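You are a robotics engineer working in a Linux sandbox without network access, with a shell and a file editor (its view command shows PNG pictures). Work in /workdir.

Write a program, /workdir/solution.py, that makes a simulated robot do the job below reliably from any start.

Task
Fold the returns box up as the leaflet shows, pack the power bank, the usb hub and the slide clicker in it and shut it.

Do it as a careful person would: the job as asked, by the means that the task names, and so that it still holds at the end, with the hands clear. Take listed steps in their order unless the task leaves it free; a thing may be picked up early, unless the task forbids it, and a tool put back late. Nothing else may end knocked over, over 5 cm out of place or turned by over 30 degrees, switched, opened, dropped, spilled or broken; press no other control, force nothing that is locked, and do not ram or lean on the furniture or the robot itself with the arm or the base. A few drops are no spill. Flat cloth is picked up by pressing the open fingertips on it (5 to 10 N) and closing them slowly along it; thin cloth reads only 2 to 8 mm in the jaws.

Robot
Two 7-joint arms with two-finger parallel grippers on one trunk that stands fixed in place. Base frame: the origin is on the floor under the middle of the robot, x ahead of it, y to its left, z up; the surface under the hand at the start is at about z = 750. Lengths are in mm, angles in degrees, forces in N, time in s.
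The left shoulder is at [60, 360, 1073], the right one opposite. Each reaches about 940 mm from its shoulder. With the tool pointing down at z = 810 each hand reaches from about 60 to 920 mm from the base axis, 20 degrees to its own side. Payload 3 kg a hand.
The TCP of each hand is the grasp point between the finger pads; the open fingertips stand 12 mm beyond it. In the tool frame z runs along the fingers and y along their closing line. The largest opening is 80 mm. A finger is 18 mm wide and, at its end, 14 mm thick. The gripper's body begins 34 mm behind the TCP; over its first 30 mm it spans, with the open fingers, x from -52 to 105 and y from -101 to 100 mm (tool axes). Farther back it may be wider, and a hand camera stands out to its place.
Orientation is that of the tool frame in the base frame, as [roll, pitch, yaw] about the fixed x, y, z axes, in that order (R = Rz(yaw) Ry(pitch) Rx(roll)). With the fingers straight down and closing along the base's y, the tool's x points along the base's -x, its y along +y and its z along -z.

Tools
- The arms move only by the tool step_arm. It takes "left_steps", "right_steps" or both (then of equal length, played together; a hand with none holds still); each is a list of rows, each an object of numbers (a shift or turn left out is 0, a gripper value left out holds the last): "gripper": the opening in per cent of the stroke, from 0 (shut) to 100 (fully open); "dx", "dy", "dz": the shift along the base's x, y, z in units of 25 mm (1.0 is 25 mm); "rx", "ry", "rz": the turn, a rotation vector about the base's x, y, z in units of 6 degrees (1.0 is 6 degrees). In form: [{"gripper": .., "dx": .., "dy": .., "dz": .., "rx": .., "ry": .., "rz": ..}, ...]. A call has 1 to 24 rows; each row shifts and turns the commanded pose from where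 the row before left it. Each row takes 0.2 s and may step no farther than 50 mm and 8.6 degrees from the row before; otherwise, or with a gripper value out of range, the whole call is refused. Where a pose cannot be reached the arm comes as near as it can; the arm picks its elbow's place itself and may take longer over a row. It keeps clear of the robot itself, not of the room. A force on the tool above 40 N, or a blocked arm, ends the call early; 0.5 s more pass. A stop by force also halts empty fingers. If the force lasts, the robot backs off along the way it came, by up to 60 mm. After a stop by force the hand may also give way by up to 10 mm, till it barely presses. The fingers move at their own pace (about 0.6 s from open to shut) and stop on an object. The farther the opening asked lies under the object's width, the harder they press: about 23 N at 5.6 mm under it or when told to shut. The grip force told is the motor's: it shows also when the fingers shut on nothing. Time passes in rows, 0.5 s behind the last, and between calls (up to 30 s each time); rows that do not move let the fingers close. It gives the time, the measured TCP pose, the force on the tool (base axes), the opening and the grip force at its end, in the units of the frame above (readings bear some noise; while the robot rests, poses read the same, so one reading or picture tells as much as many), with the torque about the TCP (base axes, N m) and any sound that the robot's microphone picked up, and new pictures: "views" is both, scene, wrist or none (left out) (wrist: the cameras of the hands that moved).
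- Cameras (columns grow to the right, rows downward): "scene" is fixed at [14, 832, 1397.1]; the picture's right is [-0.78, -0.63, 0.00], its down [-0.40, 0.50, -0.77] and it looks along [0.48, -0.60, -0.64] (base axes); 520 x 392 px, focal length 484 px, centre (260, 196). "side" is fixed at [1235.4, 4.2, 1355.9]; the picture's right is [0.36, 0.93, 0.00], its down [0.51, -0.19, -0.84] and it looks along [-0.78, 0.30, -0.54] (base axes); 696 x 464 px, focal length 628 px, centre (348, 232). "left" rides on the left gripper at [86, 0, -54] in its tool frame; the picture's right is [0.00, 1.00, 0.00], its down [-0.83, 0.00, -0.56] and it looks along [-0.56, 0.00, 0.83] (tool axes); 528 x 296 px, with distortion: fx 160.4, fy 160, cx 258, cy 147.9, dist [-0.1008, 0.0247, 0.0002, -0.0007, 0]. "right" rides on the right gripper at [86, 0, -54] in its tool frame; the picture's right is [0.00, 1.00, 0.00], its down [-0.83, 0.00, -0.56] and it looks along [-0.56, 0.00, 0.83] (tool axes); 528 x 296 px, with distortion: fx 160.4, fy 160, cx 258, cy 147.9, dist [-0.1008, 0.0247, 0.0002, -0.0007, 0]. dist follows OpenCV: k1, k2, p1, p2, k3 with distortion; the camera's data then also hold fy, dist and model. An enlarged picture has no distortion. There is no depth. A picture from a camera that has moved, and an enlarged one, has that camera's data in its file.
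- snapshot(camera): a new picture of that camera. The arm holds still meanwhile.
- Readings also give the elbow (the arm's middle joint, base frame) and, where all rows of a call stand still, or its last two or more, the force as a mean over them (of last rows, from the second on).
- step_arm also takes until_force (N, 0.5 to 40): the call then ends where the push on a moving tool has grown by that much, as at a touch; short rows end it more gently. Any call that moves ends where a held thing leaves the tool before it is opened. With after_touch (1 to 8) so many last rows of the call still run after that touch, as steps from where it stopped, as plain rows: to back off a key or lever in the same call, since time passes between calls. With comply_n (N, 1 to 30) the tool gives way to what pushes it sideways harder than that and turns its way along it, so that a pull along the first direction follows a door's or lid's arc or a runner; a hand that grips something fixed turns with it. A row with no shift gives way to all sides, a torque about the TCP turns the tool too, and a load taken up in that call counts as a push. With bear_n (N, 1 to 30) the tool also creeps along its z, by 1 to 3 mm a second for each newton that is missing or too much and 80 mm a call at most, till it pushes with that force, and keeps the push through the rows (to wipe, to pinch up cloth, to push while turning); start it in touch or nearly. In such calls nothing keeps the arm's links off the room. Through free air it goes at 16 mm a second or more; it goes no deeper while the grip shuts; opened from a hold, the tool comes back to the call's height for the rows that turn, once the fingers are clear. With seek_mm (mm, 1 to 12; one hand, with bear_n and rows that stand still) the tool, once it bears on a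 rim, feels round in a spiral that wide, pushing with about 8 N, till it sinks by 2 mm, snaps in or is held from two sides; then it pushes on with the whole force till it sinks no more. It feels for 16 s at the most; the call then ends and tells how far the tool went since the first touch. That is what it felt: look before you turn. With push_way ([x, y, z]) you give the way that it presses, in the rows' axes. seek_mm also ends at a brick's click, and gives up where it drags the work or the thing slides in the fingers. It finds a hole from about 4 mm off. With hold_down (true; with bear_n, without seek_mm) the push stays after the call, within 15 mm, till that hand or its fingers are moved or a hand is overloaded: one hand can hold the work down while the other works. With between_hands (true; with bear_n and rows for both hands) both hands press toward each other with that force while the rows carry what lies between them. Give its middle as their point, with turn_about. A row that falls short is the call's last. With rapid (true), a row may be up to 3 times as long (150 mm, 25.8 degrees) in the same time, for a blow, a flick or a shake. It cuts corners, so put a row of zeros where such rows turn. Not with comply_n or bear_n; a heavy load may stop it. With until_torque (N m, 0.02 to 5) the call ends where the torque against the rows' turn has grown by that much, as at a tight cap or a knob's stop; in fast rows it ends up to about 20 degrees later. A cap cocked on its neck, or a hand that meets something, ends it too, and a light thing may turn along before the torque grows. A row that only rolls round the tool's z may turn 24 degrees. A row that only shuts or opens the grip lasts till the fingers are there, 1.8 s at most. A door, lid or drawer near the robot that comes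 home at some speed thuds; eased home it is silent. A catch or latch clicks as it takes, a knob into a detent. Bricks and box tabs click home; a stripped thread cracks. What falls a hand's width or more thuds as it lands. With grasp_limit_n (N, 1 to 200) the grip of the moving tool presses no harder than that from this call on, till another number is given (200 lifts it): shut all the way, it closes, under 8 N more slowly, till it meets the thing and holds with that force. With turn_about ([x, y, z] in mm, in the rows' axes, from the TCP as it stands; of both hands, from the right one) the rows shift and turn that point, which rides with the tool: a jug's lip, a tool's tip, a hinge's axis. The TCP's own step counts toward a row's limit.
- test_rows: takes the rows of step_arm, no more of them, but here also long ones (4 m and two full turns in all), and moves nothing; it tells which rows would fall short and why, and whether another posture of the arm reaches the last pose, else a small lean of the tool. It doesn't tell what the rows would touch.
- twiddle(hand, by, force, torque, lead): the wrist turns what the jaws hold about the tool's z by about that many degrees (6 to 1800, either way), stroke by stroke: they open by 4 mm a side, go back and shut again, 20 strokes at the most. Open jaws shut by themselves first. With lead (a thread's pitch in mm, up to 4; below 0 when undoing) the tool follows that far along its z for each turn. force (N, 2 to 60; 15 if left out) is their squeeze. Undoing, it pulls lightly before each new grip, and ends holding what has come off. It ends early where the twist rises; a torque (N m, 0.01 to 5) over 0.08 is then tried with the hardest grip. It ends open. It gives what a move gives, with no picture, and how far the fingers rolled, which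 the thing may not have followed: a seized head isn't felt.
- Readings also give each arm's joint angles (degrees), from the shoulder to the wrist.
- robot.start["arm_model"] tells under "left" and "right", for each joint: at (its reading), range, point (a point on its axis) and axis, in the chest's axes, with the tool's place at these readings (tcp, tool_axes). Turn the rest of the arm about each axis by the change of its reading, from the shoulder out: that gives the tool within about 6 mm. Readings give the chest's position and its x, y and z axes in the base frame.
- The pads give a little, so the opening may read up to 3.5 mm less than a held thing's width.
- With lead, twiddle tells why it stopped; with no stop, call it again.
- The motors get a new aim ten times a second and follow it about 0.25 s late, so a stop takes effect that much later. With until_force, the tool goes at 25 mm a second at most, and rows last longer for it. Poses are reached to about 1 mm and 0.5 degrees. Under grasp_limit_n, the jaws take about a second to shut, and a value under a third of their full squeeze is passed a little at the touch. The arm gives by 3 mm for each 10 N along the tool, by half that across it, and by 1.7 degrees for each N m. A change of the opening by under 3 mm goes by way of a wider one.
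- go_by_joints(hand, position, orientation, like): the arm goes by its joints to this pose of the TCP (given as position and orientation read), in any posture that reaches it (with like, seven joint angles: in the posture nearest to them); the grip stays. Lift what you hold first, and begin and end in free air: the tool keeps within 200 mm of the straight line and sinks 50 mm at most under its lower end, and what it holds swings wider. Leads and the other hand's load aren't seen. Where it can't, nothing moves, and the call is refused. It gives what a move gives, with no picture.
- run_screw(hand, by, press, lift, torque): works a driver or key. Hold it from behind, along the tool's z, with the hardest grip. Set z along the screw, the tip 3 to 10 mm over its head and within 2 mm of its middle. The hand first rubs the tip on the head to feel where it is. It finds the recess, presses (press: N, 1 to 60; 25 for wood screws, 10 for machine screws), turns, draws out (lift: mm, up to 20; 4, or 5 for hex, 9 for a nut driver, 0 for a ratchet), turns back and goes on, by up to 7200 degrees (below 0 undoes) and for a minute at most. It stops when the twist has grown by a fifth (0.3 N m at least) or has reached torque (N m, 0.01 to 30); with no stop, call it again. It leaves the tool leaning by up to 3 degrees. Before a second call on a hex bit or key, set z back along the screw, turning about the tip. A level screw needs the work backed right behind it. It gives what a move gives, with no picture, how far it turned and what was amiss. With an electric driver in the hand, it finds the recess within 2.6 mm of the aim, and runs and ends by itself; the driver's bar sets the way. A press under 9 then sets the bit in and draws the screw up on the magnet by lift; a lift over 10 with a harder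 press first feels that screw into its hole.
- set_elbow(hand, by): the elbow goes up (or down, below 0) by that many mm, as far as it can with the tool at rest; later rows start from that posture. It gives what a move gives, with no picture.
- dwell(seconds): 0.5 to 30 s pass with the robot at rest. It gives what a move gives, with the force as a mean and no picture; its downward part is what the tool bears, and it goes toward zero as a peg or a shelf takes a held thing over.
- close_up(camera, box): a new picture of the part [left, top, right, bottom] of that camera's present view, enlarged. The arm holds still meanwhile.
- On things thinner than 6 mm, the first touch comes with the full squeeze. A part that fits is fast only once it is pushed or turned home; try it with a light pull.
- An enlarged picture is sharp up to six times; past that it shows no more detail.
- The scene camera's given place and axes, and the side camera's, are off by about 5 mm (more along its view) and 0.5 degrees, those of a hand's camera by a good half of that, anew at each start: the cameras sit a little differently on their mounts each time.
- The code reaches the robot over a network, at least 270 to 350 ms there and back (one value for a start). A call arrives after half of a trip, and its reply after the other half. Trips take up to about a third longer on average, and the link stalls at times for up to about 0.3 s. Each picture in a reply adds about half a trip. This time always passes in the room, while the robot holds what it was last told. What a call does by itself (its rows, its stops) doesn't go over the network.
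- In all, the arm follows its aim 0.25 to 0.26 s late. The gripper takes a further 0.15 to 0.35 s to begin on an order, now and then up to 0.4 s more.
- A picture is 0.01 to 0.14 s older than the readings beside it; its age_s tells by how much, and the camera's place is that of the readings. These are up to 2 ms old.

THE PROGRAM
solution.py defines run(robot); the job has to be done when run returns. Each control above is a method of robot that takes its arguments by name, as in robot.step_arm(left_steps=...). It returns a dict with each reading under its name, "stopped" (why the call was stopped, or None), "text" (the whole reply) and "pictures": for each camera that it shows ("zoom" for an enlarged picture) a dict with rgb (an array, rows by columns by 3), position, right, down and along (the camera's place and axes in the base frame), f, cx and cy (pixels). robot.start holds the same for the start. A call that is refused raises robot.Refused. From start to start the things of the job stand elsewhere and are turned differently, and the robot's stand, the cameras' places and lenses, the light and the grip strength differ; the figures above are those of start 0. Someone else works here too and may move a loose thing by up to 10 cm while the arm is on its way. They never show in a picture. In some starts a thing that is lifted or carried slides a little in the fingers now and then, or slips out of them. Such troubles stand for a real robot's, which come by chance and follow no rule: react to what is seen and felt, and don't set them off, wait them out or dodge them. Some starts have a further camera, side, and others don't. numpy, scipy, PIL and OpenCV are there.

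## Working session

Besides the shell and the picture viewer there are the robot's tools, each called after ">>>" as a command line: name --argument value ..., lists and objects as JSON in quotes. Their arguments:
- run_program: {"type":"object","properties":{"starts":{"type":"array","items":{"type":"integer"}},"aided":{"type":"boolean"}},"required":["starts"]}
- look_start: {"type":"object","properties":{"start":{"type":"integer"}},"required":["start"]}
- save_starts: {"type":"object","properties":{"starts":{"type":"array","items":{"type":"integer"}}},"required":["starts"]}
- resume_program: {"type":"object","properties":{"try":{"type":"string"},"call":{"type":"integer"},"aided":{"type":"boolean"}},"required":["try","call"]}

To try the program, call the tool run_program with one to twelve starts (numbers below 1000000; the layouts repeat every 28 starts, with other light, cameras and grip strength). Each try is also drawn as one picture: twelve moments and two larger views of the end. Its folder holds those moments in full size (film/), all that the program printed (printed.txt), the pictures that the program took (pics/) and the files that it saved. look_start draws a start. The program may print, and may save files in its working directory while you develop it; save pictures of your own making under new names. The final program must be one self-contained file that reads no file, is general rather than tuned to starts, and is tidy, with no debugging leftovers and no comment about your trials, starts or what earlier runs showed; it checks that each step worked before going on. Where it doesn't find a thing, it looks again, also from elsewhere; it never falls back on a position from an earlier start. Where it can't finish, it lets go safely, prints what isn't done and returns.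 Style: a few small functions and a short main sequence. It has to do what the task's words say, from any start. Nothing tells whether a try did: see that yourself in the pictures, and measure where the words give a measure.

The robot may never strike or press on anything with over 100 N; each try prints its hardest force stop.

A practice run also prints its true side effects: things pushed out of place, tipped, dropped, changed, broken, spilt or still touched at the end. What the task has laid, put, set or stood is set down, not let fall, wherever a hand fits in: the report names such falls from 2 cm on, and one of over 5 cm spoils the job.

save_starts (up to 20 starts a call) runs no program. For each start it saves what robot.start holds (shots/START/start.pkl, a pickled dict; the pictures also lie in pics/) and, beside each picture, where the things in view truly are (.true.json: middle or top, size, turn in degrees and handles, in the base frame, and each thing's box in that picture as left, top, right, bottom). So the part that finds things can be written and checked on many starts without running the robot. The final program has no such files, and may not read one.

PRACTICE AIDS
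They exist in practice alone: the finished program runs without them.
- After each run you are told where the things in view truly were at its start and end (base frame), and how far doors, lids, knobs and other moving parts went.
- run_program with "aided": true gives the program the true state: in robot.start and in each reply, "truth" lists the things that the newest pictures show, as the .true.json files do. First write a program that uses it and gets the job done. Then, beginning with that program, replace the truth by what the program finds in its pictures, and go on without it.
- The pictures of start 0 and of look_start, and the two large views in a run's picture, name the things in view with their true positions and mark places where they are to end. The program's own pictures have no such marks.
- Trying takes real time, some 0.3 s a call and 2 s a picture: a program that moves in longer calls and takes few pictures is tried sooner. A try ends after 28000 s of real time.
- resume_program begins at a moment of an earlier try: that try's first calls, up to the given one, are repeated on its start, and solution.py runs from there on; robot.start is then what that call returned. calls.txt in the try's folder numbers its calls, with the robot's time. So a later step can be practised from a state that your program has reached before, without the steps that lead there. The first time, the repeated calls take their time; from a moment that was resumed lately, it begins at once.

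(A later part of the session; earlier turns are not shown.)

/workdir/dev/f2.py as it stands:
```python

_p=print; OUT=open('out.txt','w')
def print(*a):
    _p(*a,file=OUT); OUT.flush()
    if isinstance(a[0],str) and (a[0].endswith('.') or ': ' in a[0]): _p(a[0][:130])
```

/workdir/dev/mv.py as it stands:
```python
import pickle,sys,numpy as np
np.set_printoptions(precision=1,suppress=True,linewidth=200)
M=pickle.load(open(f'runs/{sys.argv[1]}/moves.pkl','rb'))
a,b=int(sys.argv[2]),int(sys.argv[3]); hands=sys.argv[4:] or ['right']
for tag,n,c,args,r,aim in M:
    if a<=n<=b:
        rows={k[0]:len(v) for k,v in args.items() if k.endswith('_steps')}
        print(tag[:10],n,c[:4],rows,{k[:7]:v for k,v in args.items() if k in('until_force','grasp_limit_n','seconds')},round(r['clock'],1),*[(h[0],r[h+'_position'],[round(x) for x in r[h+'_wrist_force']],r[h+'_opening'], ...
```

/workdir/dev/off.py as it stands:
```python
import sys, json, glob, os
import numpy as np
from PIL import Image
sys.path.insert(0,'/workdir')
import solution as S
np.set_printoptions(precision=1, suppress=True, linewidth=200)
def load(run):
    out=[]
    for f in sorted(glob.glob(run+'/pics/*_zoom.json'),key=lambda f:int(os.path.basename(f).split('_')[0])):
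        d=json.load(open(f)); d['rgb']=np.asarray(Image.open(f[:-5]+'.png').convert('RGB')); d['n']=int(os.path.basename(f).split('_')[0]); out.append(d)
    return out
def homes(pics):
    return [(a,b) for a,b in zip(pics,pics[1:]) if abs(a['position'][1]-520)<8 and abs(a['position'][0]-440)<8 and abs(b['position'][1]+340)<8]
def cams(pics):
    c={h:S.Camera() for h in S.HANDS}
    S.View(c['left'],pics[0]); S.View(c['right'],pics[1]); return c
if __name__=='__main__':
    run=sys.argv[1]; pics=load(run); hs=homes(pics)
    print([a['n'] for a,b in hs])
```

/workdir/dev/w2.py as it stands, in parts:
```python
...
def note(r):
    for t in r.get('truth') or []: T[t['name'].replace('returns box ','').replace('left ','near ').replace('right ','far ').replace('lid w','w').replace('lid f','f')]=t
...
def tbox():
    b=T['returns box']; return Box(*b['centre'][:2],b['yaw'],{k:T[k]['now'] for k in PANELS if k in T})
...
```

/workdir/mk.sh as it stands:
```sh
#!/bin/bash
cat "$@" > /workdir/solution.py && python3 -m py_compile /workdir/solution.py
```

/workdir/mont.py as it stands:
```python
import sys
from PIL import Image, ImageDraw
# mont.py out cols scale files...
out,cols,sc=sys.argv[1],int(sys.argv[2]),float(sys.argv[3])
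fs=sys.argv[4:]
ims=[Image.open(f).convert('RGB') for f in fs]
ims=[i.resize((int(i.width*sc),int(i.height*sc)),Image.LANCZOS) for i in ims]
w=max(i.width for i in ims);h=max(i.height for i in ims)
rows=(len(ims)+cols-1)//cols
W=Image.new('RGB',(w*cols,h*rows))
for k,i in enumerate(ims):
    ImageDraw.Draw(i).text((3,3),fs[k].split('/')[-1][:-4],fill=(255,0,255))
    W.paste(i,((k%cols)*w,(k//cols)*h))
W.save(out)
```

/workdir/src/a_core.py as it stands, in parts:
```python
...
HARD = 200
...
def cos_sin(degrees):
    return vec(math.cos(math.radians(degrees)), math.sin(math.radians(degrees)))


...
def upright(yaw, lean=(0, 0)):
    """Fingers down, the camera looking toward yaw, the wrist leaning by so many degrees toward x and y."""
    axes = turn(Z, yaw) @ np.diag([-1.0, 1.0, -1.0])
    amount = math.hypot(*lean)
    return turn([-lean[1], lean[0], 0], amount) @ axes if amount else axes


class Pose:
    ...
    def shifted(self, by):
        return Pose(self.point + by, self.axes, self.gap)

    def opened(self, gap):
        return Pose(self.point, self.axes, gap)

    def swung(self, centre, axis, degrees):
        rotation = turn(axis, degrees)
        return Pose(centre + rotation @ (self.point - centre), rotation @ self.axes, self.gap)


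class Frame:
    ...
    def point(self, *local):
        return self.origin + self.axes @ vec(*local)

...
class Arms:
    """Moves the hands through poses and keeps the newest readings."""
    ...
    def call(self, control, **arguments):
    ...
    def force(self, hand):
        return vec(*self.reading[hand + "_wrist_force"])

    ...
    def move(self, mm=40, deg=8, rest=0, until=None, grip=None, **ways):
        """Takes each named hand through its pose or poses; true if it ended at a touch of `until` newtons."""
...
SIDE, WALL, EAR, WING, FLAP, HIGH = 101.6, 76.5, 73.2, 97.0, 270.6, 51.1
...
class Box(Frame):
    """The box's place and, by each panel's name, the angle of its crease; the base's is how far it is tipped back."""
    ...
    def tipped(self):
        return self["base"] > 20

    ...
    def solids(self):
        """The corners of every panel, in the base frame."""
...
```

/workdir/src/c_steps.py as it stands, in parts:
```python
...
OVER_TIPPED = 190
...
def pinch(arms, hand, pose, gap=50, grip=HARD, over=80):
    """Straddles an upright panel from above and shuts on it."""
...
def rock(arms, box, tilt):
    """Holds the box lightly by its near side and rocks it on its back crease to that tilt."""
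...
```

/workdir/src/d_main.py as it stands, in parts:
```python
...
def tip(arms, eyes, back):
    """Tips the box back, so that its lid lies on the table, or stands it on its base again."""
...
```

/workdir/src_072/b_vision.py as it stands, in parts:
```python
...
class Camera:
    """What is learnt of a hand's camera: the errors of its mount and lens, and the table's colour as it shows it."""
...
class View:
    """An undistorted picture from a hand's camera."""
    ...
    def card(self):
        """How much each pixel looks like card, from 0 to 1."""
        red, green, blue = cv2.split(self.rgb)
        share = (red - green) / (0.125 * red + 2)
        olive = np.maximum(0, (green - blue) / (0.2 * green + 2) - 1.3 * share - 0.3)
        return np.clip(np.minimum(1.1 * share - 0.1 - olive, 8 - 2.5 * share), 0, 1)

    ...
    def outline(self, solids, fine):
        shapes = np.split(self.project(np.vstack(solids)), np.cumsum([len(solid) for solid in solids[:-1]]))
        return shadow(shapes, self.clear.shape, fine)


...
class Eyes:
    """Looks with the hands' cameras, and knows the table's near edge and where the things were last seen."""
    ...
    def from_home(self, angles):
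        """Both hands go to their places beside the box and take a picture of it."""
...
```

```bash
cd /workdir && python3 dev/mv.py 074_start9 305 316 right; python3 dev/mv.py 074_start0 314 326 right;  python3 dev/mv.py 074_start0 284 290 right left; ls runs/074_start9/pics | tail -32 | tr '\n' ' '; ls runs/074_start0/pics | grep png | tail -60 | tr '\n' ' '; cat dev/off5.py | head -40
```

```text
rock 307 step {'r': 16} {} 881.2 ('r', [295.9, -31.1, 792.8], [0, 0, 0], 50.0, 0) 
rock 308 step {'r': 1} {} 882.2 ('r', [295.7, -32.6, 793.7], [-1, -1, 0], 50.0, 0) 
rock 309 step {'r': 11} {'grasp_l': 9} 887.5 ('r', [295.7, -32.2, 793.7], [-1, 0, 1], 3.2, 10) 
rock 310 step {'r': 20} {} 892.3 ('r', [293.5, 20.1, 847.8], [0, 0, -1], 3.2, 9) 
rock 311 step {'r': 4} {'grasp_l': 200} 894.6 ('r', [293.2, 20.2, 847.9], [1, 0, -1], 50.2, 0) 
rock 312 step {'r': 3} {} 896.0 ('r', [294.5, 20.3, 892.4], [0, 0, 0], 50.2, 0) 
rock 313 step {'l': 15, 'r': 15} {} 899.9 ('r', [428.2, -242.8, 1164.3], [1, 1, 0], 79.9, 0) 
rock 314 go_b {} {} 901.0 ('r', [428.0, -242.6, 1164.2], [0, -1, 0], 79.9, 0) 
rock 315 go_b {} {} 903.3 ('r', [428.2, -242.7, 1164.7], [0, 1, 1], 79.9, 0) 
rock 316 step {'r': 14} {} 886.0 ('r', [342.3, -21.8, 792.6], [0, 0, 0], 49.7, 0) 
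rock 317 step {'r': 1} {} 887.0 ('r', [341.1, -21.2, 793.5], [-1, 0, 0], 49.7, 0) 
rock 318 step {'r': 11} {'grasp_l': 9} 891.6 ('r', [341.1, -21.2, 793.6], [0, 0, 1], 2.7, 10) 
rock 319 step {'r': 20} {} 896.4 ('r', [337.0, 34.4, 847.8], [1, 0, 1], 2.7, 9) 
rock 320 step {'r': 4} {'grasp_l': 200} 898.8 ('r', [336.8, 34.2, 847.9], [0, 1, 0], 50.7, 0) 
rock 321 step {'r': 3} {} 900.2 ('r', [336.9, 34.1, 892.5], [0, 1, 0], 50.7, 0) 
rock 322 step {'l': 15, 'r': 15} {} 904.0 ('r', [436.1, -238.6, 1168.3], [0, -1, 0], 79.8, 0) 
rock 323 go_b {} {} 905.0 ('r', [436.2, -238.6, 1168.3], [0, 1, 0], 79.8, 0) 
rock 324 go_b {} {} 907.2 ('r', [436.6, -238.5, 1167.9], [0, 1, -1], 79.8, 0) 
raise_back 284 step {'l': 1} {} 799.9 ('r', [443.8, -73.3, 819.1], [-2, 0, 17], 80.0, 0) ('l', [434.0, 333.5, 775.8], [0, 0, 0], 80.0, 0) 
raise_back 285 step {'l': 12} {} 803.1 ('r', [444.1, -74.5, 819.4], [1, 1, 2], 80.0, 0) ('l', [434.5, 322.0, 763.9], [0, 1, -1], 79.7, 0) stopped in row 12 (right hand): the force on the tool passed its limit at 40 N (the readings are from after the stop); t
raise_back 286 step {'l': 4} {'grasp_l': 200} 804.7 ('r', [443.9, -74.4, 819.4], [0, -1, 0], 80.0, 0) ('l', [434.5, 322.2, 763.9], [0, 0, -1], 79.9, 0) 
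raise_back 287 step {'l': 11} {} 807.7 ('r', [443.9, -74.4, 819.4], [0, 0, 1], 80.0, 0) ('l', [435.3, 327.6, 823.3], [0, 0, 1], 79.9, 0) 
raise_back 288 step {'r': 4} {'grasp_l': 200} 809.3 ('r', [443.9, -74.4, 819.4], [0, 0, 1], 80.0, 0) ('l', [435.5, 327.6, 823.3], [-1, 0, 0], 79.9, 0) 
raise_back 289 step {'r': 11} {} 812.3 ('r', [444.4, -90.7, 873.1], [-1, 1, 0], 80.0, 0) ('l', [435.5, 327.6, 823.2], [1, 0, 0], 79.9, 0) 
raise_back 290 step {'l': 17, 'r': 17} {} 816.5 ('r', [437.2, -235.3, 1169.3], [0, 0, -1], 80.0, 0) ('l', [439.3, 419.4, 1160.2], [0, 0, 0], 79.9, 0) 
352_scene.json 352_scene.png 362_zoom.json 362_zoom.png 363_zoom.json 363_zoom.png 365_zoom.json 365_zoom.png 366_zoom.json 366_zoom.png 368_zoom.json 368_zoom.png 372_zoom.json 372_zoom.png 373_zoom.json 373_zoom.png 376_zoom.json 376_zoom.png 377_zoom.json 377_zoom.png 379_zoom.json 379_zoom.png 383_zoom.json 383_zoom.png 384_zoom.json 384_zoom.png 386_zoom.json 386_zoom.png 387_zoom.json 387_zoom.png 389_zoom.json 389_zoom.png 105_zoom.png 109_zoom.png 113_zoom.png 114_zoom.png 117_zoom.png 120_zoom.png 125_zoom.png 126_zoom.png 130_zoom.png 131_zoom.png 149_zoom.png 150_zoom.png 168_zoom.png 169_zoom.png 192_zoom.png 193_zoom.png 219_zoom.png 220_zoom.png 247_zoom.png 248_zoom.png 265_zoom.png 266_zoom.png 294_zoom.png 295_zoom.png 303_zoom.png 304_zoom.png 322_zoom.png 323_zoom.png 338_zoom.png 339_zoom.png 340_scene.png 352_scene.png 353_side.png 359_zoom.png 360_zoom.png 361_scene.png 371_zoom.png 372_zoom.png 373_scene.png 386_scene.png 387_side.png 393_zoom.png 394_zoom.png 395_scene.png 407_scene.png 408_side.png 414_zoom.png 415_zoom.png 416_scene.png 433_zoom.png 434_zoom.png 435_scene.png 452_scene.png 453_side.png 459_zoom.png 460_zoom.png 461_scene.png 484_zoom.png 485_zoom.png 486_scene.png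 import sys,math,cv2; sys.path.insert(0,'/workdir/dev')
from off import *
from multiprocessing import Pool
def parts(v,item,f,div):
    inside=v.outline([S.item_solid(item,f)],1); mask=v.like(item); band=np.ones((2*int(math.sqrt(inside.sum())/div)+5,)*2)
    rims=inside-cv2.erode(inside,band),cv2.dilate(inside,band)-inside
    return [float((r*v.clear*mask).sum()/((r*v.clear).sum()+50)) for r in rims]
def one(run):
    pics=load(run); c=cams(pics); out=[]; low=[p for p in pics if p['position'][2]<900]
    if len(low)>12: low=low[:5]+low[-5:]
    for p in low:
        v=S.View(c['right'],p); yaw=S.heading(p['along']); xy=np.array(p['position'][:2])+86*S.cos_sin(yaw); res=[]
        for item in S.ITEMS:
            f,m=S.fit_item([v],item,S.Frame(*xy,yaw)); a=parts(v,item,f,25); b=parts(v,item,f,7)
            res.append((b[0]-b[1],item.name[:3],a,np.linalg.norm(f.origin[:2]-xy)))
        res.sort(reverse=True); out.append((run[-4:],p['n'],res))
    return out
if __name__=='__main__':
    with Pool(2) as P: R=sum(P.map(one,sorted(glob.glob('runs/067_*')+glob.glob('runs/070_*'))),[])
    R.sort(key=lambda r:r[2][0][0])
    for run,n,res in R[:22]: print(run,n,res[0][1],'wide %.2f'%res[0][0],'narrow in/out %.2f %.2f'%tuple(res[0][2]),'moved %.0f'%res[0][3])
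    print(len(R),'second best',sorted([(round(r[2][1][0],2),round(r[2][1][3])) for r in R])[-12:])
```

```bash
cd /workdir && python3 mont.py v/m.png 3 0.85 runs/074_start9/pics/{362,363,365}_zoom.png runs/074_start0/pics/{371,372,393}_zoom.png runs/074_start0/pics/{387_side,408_side,453_side}.png; cat dev/off.py
```

```text
import sys, json, glob, os
import numpy as np
from PIL import Image
sys.path.insert(0,'/workdir')
import solution as S
np.set_printoptions(precision=1, suppress=True, linewidth=200)
def load(run):
    out=[]
    for f in sorted(glob.glob(run+'/pics/*_zoom.json'),key=lambda f:int(os.path.basename(f).split('_')[0])):
        d=json.load(open(f)); d['rgb']=np.asarray(Image.open(f[:-5]+'.png').convert('RGB')); d['n']=int(os.path.basename(f).split('_')[0]); out.append(d)
    return out
def homes(pics):
    return [(a,b) for a,b in zip(pics,pics[1:]) if abs(a['position'][1]-520)<8 and abs(a['position'][0]-440)<8 and abs(b['position'][1]+340)<8]
def cams(pics):
    c={h:S.Camera() for h in S.HANDS}
    S.View(c['left'],pics[0]); S.View(c['right'],pics[1]); return c
if __name__=='__main__':
    run=sys.argv[1]; pics=load(run); hs=homes(pics)
    print([a['n'] for a,b in hs])
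```

View /workdir/v/m.png

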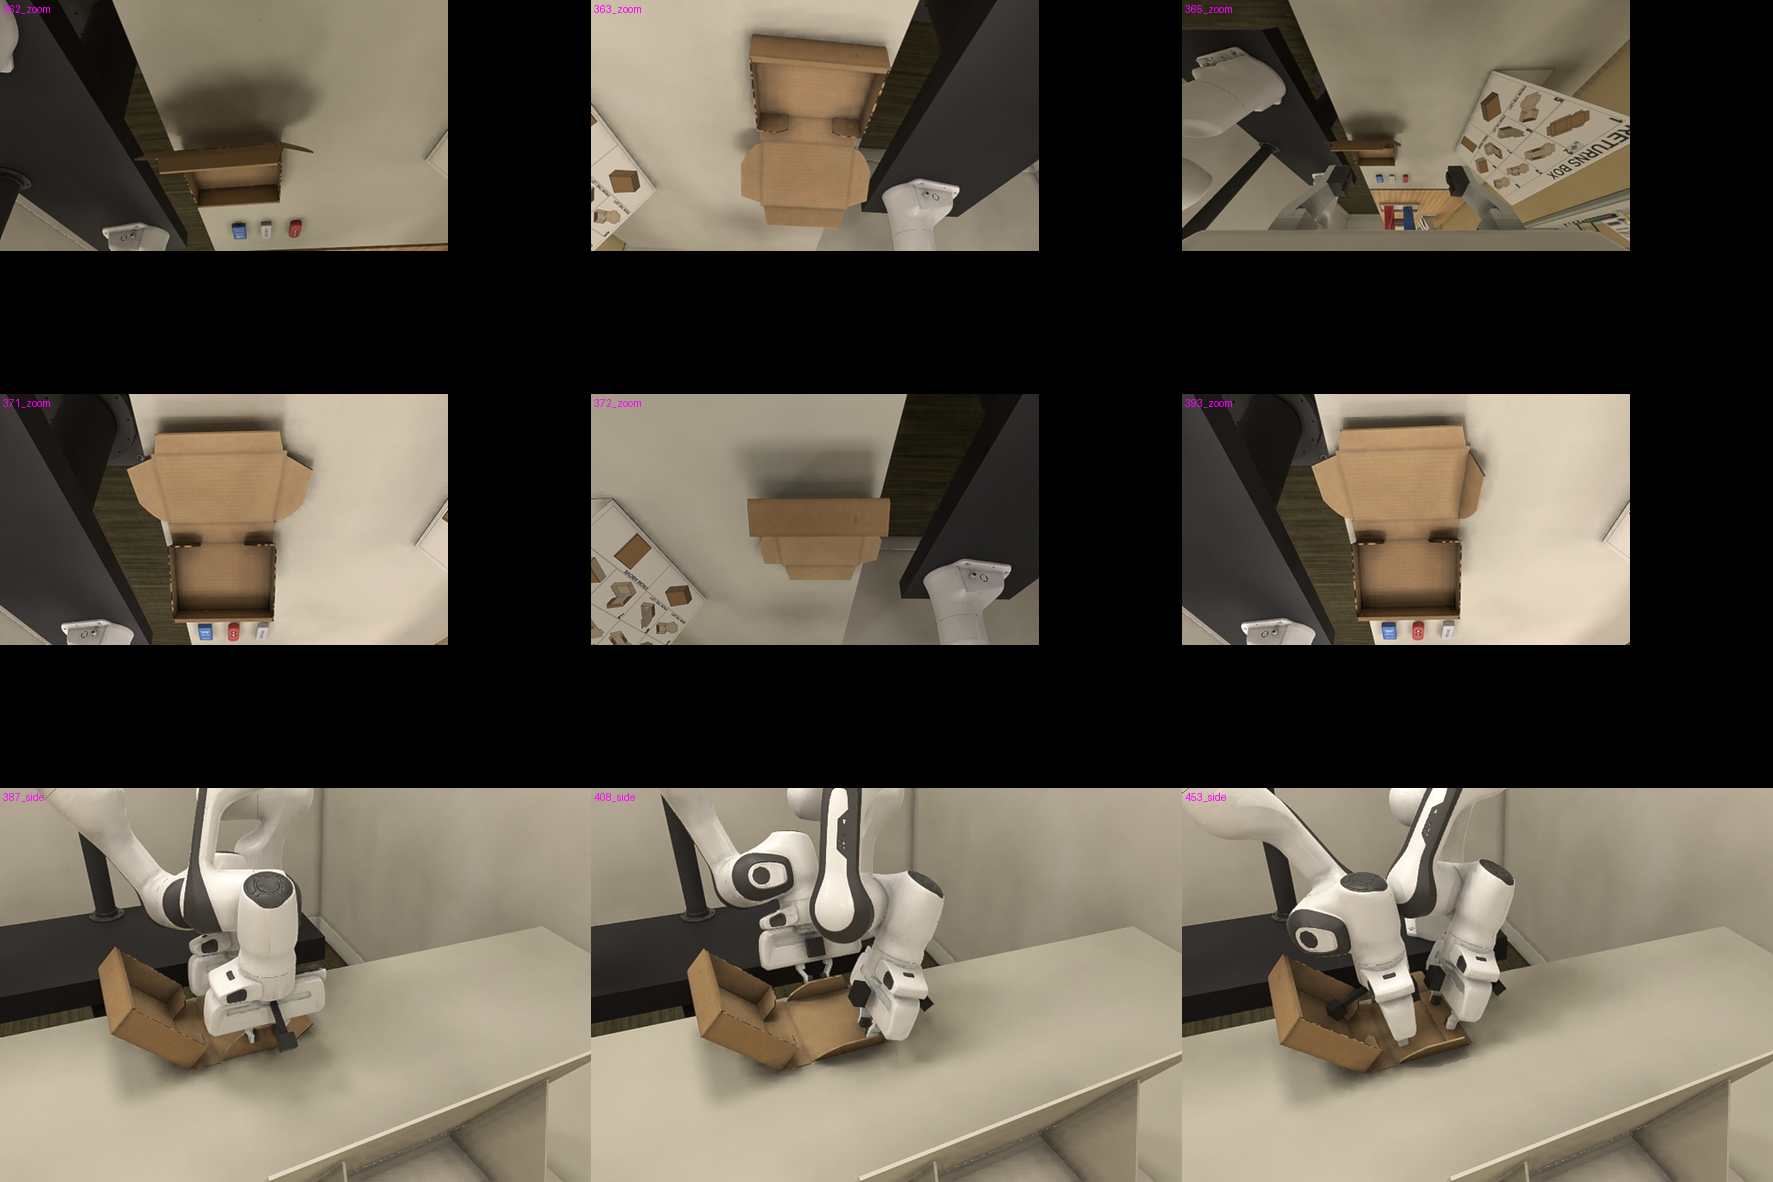

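```bash
cd /workdir; grep -n "" runs/074_start9/calls.txt | sed -n '300,312p'; cat > dev/x1.py <<'EOF'

def state(arms, tag=''):
    arms.call('snapshot', camera='scene')
    if 'side' in arms.robot.start['pictures']: arms.call('snapshot', camera='side')
    c = T['returns box']['centre']; tilt = math.degrees(math.asin(np.clip((c[2] - 751.5) / 76.5, -1, 1)))
    b = tbox(); shift = b.axes[:, 1] * 76.5 * (1 - cos_sin(tilt)[0])
    box = Box(*(b.origin - shift)[:2], b.yaw, {**b.angles, 'base': tilt if tilt > 3 else 0})
    _p(tag, box.origin[:2], round(box.yaw, 1), 'tilt', round(tilt), 'bw', box['back wall'], 'lid', box['lid'], 'flap', box['flap'], 'F', arms.force('right'), arms.reading['right_wrist_torque'])
    return box

def run(robot):
    arms = Arms(robot); eyes = Eyes(arms); note(robot.start)
    for tilt in (42, 36, 32):
        box = state(arms, 'start'); eyes.box = box
        def at(angle):
            return box.tip((-SIDE, -15, 32), upright(90, (0, -18)), 0).swung(box.point(0, WALL, 1.5), -box.axes[:, 0], angle)
        if box.tipped():
            rock(arms, box, 0); box = state(arms, 'back'); eyes.box = box; eyes.from_home({})
        pinch(arms, "right", at(0), grip=9, over=OVER_TIPPED); state(arms, 'pinched')
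        arms.move(right=[at(a) for a in np.linspace(0, tilt, 20)]); state(arms, f'rocked {tilt}')
        arms.move(rest=3, grip=HARD, right=arms.aim['right'].opened(50)); state(arms, 'opened')
        arms.move(mm=15, right=arms.aim['right'].shifted(45 * Z)); state(arms, 'up')
        eyes.from_home({'base': 44}); state(arms, 'home')
EOF
./mk.sh src/*.py dev/w2.py dev/x1.py
```

```text
300:300 868.0 s step_arm
301:301 872.0 s step_arm
302:302 873.2 s go_by_joints
303:303 874.4 s go_by_joints
304:304 874.8 s close_up
305:305 875.3 s close_up
306:306 876.9 s snapshot
307:307 881.2 s step_arm
308:308 882.2 s step_arm
309:309 887.5 s step_arm
310:310 892.3 s step_arm
311:311 894.6 s step_arm
312:312 896.0 s step_arm
```

```bash
cd /workdir && cat > dev/off6.py <<'EOF'
import sys,pickle,cv2; sys.path.insert(0,'/workdir/dev')
from off import *
run=sys.argv[1]; L=pickle.load(open(f'runs/{run}/log.pkl','rb'))
ims=[]
for n in map(int,sys.argv[2:]):
    e=[e for e in L if e['n']==n][0]
    cams={h:S.Camera() for h in S.HANDS}
    for h in cams: cams[h].error,cams[h].white=e['cams'][h]
    box=S.Box(*e['est'][0][:2],e['est'][1],e['est'][2])
    row=[]
    for h,p in e['views'][-2:]:
        v=S.View(cams[h],p); o=v.outline(box.solids(),3)
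        im=cv2.resize(np.dstack([v.card()*200,v.card()*200,v.card()*200]).astype(np.uint8),None,fx=1.5,fy=1.5)
        big=cv2.resize(o,None,fx=1.5,fy=1.5)>0.5
        edge=big^(cv2.erode(big.astype(np.uint8),np.ones((3,3)))>0); im[edge]=(0,0,255); row.append(im)
    ims.append(np.hstack(row))
cv2.imwrite('v/m.png',np.vstack(ims))
EOF
python3 dev/off6.py 074_start0 326 348 413
```

```text
(no output)
```

View /workdir/v/m.png

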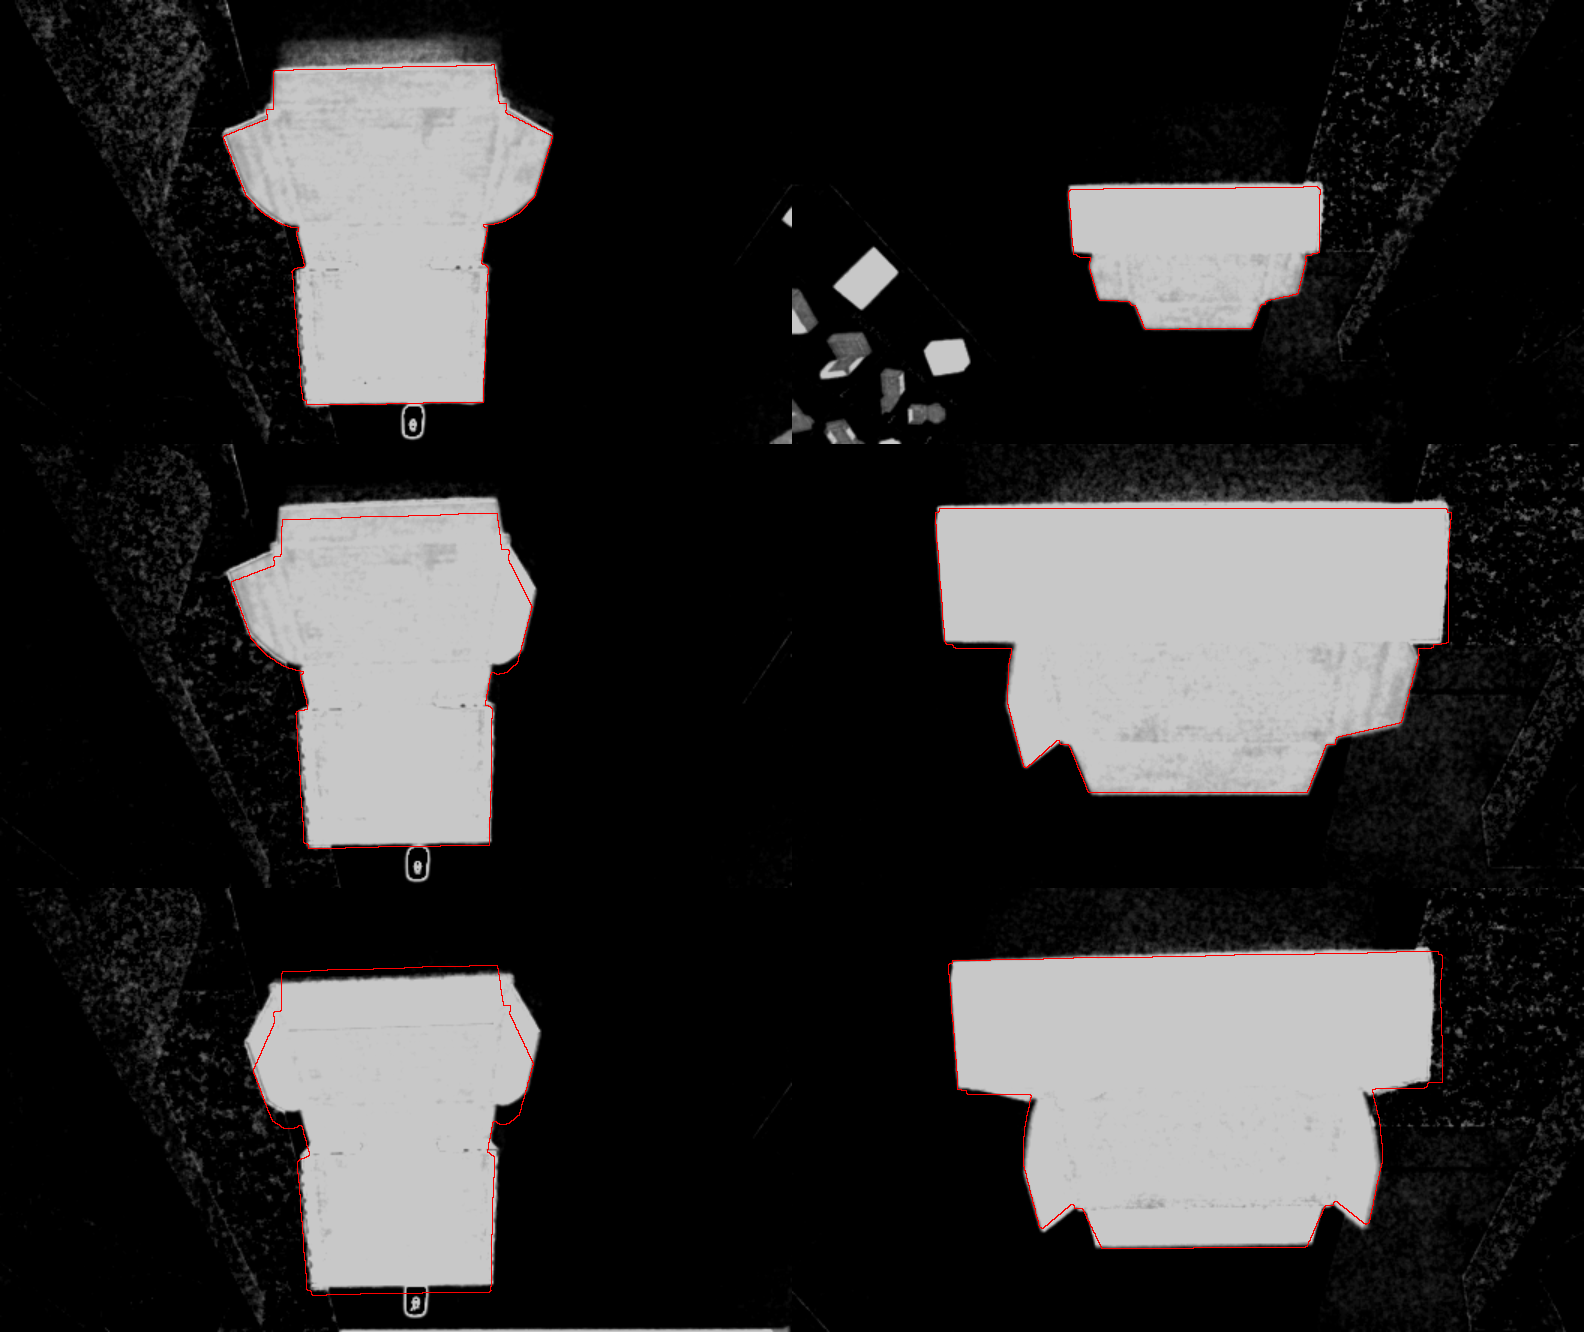

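>>> resume_program --try "074_start9" --call 306 --aided true

```text
start 9: the program crashed; ended at 872 s after 1 calls; force stops 1, the hardest at 42 N; side effects: none; picture: runs/075_start9/film.png
truly, at the start (base frame, mm): returns box middle [448.0, 176.0, 751.0], turned 24.0 degrees; power bank middle [367.0, -133.0, 760.0], turned 86.0 degrees; returns box inside top [447.0, 177.0, 753.0], turned 24.0 degrees; usb hub middle [468.0, -219.0, 759.0], turned -77.0 degrees; slide clicker middle [584.0, -98.0, 760.0], turned -168.0 degrees; returns box right side middle [564.0, 228.0, 751.0], turned to 0.0 degrees (shut 90.0, open 0.0); returns box right back ear middle [521.0, 321.0, 751.0], turned to 0.0 degrees (shut 90.0, open 0.0); returns box back wall middle [406.0, 269.0, 751.0], turned to -0.0 degrees (shut 90.0, open 0.0); returns box right front ear middle [606.0, 135.0, 751.0], turned to -0.0 degrees (shut 90.0, open 0.0); returns box front wall middle [490.0, 83.0, 751.0], turned to -0.0 degrees (shut 90.0, open 0.0); returns box right lid wing middle [470.0, 408.0, 751.0], turned to 0.0 degrees (shut 90.0, open 0.0); returns box inner wall middle [514.0, 31.0, 751.0], turned to -0.0 degrees (shut 90.0, open 0.0); returns box wall top middle [502.0, 56.0, 751.0], turned to -0.0 degrees (shut 90.0, open 0.0); returns box lid middle [365.0, 357.0, 751.0], turned to -0.0 degrees (shut 90.0, open 0.0); returns box left side middle [332.0, 123.0, 751.0], turned to 0.0 degrees (shut 90.0, open 0.0); returns box left front ear middle [375.0, 30.0, 751.0], turned to -0.0 degrees (shut 90.0, open 0.0)
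truly, at the end (base frame, mm): returns box middle [398.0, -13.0, 751.0], turned 1.0 degrees; power bank middle [382.0, -330.0, 760.0], turned 179.0 degrees; returns box inside top [398.0, -12.0, 753.0], turned 1.0 degrees; usb hub middle [469.0, -331.0, 759.0], turned -90.0 degrees; slide clicker middle [562.0, -333.0, 760.0], turned -180.0 degrees; returns box lid flap middle [396.0, 197.0, 917.0], turned to 22.5 degrees (shut 90.0, open 0.0); returns box wall top middle [399.0, -87.0, 803.0], turned to 87.2 degrees (shut 90.0, open 0.0); returns box front wall middle [399.0, -90.0, 777.0], turned to 89.4 degrees (shut 90.0, open 0.0); returns box inner wall middle [399.0, -83.0, 778.0], turned to 91.9 degrees (shut 90.0, open 0.0); returns box right front ear middle [471.0, -86.0, 777.0], turned to 89.6 degrees (shut 90.0, open 0.0); returns box lid middle [396.0, 146.0, 842.0], turned to 7.4 degrees (shut 90.0, open 0.0); returns box right lid wing middle [512.0, 145.0, 848.0], turned to 15.9 degrees (shut 90.0, open 0.0); returns box left front ear middle [326.0, -88.0, 777.0], turned to 89.6 degrees (shut 90.0, open 0.0); returns box left lid wing middle [280.0, 147.0, 844.0], turned to 0.2 degrees (shut 90.0, open 0.0)
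truly, parts that move: returns box right side turns from 90 (shut) to 0 (open) degrees: 0 at the start, 0 to 150.3 on the way, 89.9 at the end; returns box right back ear turns from 90 (shut) to 0 (open) degrees: 0 at the start, -43.2 to 150.5 on the way, 89.6 at the end; returns box back wall turns from 90 (shut) to 0 (open) degrees: -0 at the start, -0.9 to 43.2 on the way, 43.2 at the end; returns box right front ear turns from 90 (shut) to 0 (open) degrees: -0 at the start, -43.3 to 151.5 on the way, 89.6 at the end; returns box front wall turns from 90 (shut) to 0 (open) degrees: -0 at the start, -4 to 90.7 on the way, 89.4 at the end; returns box right lid wing turns from 90 (shut) to 0 (open) degrees: 0 at the start, -0.1 to 37 on the way, 15.9 at the end; returns box inner wall turns from 90 (shut) to 0 (open) degrees: -0 at the start, -0 to 111 on the way, 91.9 at the end; returns box wall top turns from 90 (shut) to 0 (open) degrees: -0 at the start, -0.3 to 97.6 on the way, 87.2 at the end
Traceback (most recent call last):
  File "solution.py", line 1347, in run
    box = state(arms, 'start'); eyes.box = box
  File "solution.py", line 1341, in state
    _p(tag, box.origin[:2], round(box.yaw, 1), 'tilt', round(tilt), 'bw', box['back wall'], 'lid', box['lid'], 'flap', box['flap'], 'F', arms.force('right'), arms.reading['right_wrist_torque'])
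    ^^
NameError: name '_p' is not defined. Did you mean: 'np'?
```

```bash
cd /workdir && ./mk.sh src/*.py dev/w2.py dev/f2.py dev/x1.py
```

```text
(no output)
```

>>> resume_program --try "074_start9" --call 306 --aided true

```text
start 9: the program ran to its end; ended at 1028 s after 75 calls; force stops 0; side effects: none; picture: runs/076_start9/film.png
truly, at the start (base frame, mm): returns box middle [448.0, 176.0, 751.0], turned 24.0 degrees; power bank middle [367.0, -133.0, 760.0], turned 86.0 degrees; returns box inside top [447.0, 177.0, 753.0], turned 24.0 degrees; usb hub middle [468.0, -219.0, 759.0], turned -77.0 degrees; slide clicker middle [584.0, -98.0, 760.0], turned -168.0 degrees; returns box right side middle [564.0, 228.0, 751.0], turned to 0.0 degrees (shut 90.0, open 0.0); returns box right back ear middle [521.0, 321.0, 751.0], turned to 0.0 degrees (shut 90.0, open 0.0); returns box back wall middle [406.0, 269.0, 751.0], turned to -0.0 degrees (shut 90.0, open 0.0); returns box right front ear middle [606.0, 135.0, 751.0], turned to -0.0 degrees (shut 90.0, open 0.0); returns box front wall middle [490.0, 83.0, 751.0], turned to -0.0 degrees (shut 90.0, open 0.0); returns box right lid wing middle [470.0, 408.0, 751.0], turned to 0.0 degrees (shut 90.0, open 0.0); returns box inner wall middle [514.0, 31.0, 751.0], turned to -0.0 degrees (shut 90.0, open 0.0); returns box wall top middle [502.0, 56.0, 751.0], turned to -0.0 degrees (shut 90.0, open 0.0); returns box lid middle [365.0, 357.0, 751.0], turned to -0.0 degrees (shut 90.0, open 0.0); returns box left side middle [332.0, 123.0, 751.0], turned to 0.0 degrees (shut 90.0, open 0.0); returns box left front ear middle [375.0, 30.0, 751.0], turned to -0.0 degrees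 (shut 90.0, open 0.0)
truly, at the end (base frame, mm): returns box middle [402.0, 1.0, 798.0], turned 1.0 degrees; power bank middle [382.0, -330.0, 760.0], turned 179.0 degrees; returns box inside top [402.0, 3.0, 798.0], turned 1.0 degrees; usb hub middle [469.0, -331.0, 759.0], turned -90.0 degrees; slide clicker middle [562.0, -333.0, 760.0], turned -180.0 degrees; returns box wall top middle [402.0, -26.0, 884.0], turned to 87.2 degrees (shut 90.0, open 0.0); returns box front wall middle [403.0, -44.0, 865.0], turned to 89.4 degrees (shut 90.0, open 0.0); returns box inner wall middle [403.0, -38.0, 862.0], turned to 92.0 degrees (shut 90.0, open 0.0); returns box lid flap middle [398.0, 274.0, 774.0], turned to 22.2 degrees (shut 90.0, open 0.0); returns box right side middle [503.0, 18.0, 819.0], turned to 89.8 degrees (shut 90.0, open 0.0); returns box left side middle [300.0, 15.0, 819.0], turned to 89.9 degrees (shut 90.0, open 0.0)
truly, parts that move: returns box right side turns from 90 (shut) to 0 (open) degrees: 0 at the start, 0 to 89.9 on the way, 89.8 at the end; returns box right back ear turns from 90 (shut) to 0 (open) degrees: 0 at the start, 0 to 89.6 on the way, 88.9 at the end; returns box back wall turns from 90 (shut) to 0 (open) degrees: -0 at the start, -0 to 43.2 on the way, 37.6 at the end; returns box right front ear turns from 90 (shut) to 0 (open) degrees: -0 at the start, -0 to 89.6 on the way, 89.6 at the end; returns box front wall turns from 90 (shut) to 0 (open) degrees: -0 at the start, -0 to 89.4 on the way, 89.4 at the end; returns box right lid wing turns from 90 (shut) to 0 (open) degrees: 0 at the start, 0 to 16 on the way, 16 at the end; returns box inner wall turns from 90 (shut) to 0 (open) degrees: -0 at the start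, -0 to 92 on the way, 92 at the end; returns box wall top turns from 90 (shut) to 0 (open) degrees: -0 at the start, -0 to 87.2 on the way, 87.2 at the end
start [398. -13.] 1.0 tilt 0 bw 0.0 lid 7.4 flap 22.5 F [ 0.2 -0.4 -0.7] [-0.02, 0.01, 0.02]
pinched [398. -13.] 1.0 tilt 0 bw 43.0 lid 7.4 flap 22.4 F [ 0.5  0.6 -0.4] [0.01, -0.05, 0.01]
rocked 42 [396.3 -13.9] 1.0 tilt 42 bw 40.1 lid 6.6 flap 22.4 F [ 0.  -0.5  0.1] [-0.02, -0.03, 0.03]
opened [396.3 -13.3] 1.0 tilt 39 bw 39.5 lid 5.7 flap 22.3 F [-0.1  0.2 -0.6] [-0.01, -0.01, 0.07]
up [396.3 -13.3] 1.0 tilt 39 bw 39.5 lid 5.7 flap 22.3 F [0.4 0.4 0.4] [-0.03, 0.03, 0.0]
home [396.3 -13.3] 1.0 tilt 39 bw 39.5 lid 5.7 flap 22.3 F [0.3 0.2 0. ] [-0.02, 0.01, 0.01]
start [396.3 -13.3] 1.0 tilt 39 bw 39.5 lid 5.7 flap 22.3 F [0.3 0.2 0. ] [-0.02, 0.01, 0.01]
back [398. -13.] 1.0 tilt 0 bw 38.6 lid 5.7 flap 22.3 F [ 0.1  0.  -0.1] [0.03, -0.01, 0.0]
pinched [398. -13.] 1.0 tilt 0 bw 38.6 lid 5.7 flap 22.3 F [-0.1  0.  -0.3] [0.01, 0.01, -0.01]
rocked 36 [398.2 -13.6] 1.0 tilt 35 bw 38.4 lid 5.7 flap 22.3 F [ 0.4 -0.4 -0.9] [-0.06, 0.05, -0.01]
opened [398.3 -14.5] 1.0 tilt 38 bw 38.0 lid 5.5 flap 22.3 F [ 0.3 -0.3  0.8] [0.02, 0.02, -0.01]
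up [398.3 -14.5] 1.0 tilt 38 bw 38.0 lid 5.5 flap 22.3 F [0.4 0.4 0.2] [0.02, -0.01, 0.0]
home [398.3 -14.5] 1.0 tilt 38 bw 38.0 lid 5.5 flap 22.3 F [ 0.1 -0.3  0.4] [0.0, -0.03, 0.0]
start [398.3 -14.5] 1.0 tilt 38 bw 38.0 lid 5.5 flap 22.3 F [ 0.1 -0.3  0.4] [0.0, -0.03, 0.0]
back [401. -15.] 1.0 tilt 0 bw 37.9 lid 5.5 flap 22.3 F [ 0.3 -0.3 -0.4] [0.0, 0.02, 0.02]
pinched [402. -15.] 1.0 tilt 0 bw 37.8 lid 5.5 flap 22.3 F [ 0.7 -0.2  1. ] [-0.04, 0.01, 0.01]
rocked 32 [402.2 -15. ] 1.0 tilt 31 bw 37.7 lid 5.5 flap 22.3 F [ 0.  -0.7 -0.3] [-0.05, 0.05, 0.01]
opened [402.3 -14.8] 1.0 tilt 37 bw 37.6 lid 5.3 flap 22.3 F [ 1.  -0.5 -0.1] [0.02, 0.01, 0.02]
up [402.3 -14.8] 1.0 tilt 37 bw 37.6 lid 5.3 flap 22.3 F [ 0.4 -0.1  0.4] [0.01, 0.03, 0.0]
home [402.3 -14.8] 1.0 tilt 37 bw 37.6 lid 5.3 flap 22.2 F [ 0.2 -0.2 -0.3] [-0.03, 0.03, -0.04]
```

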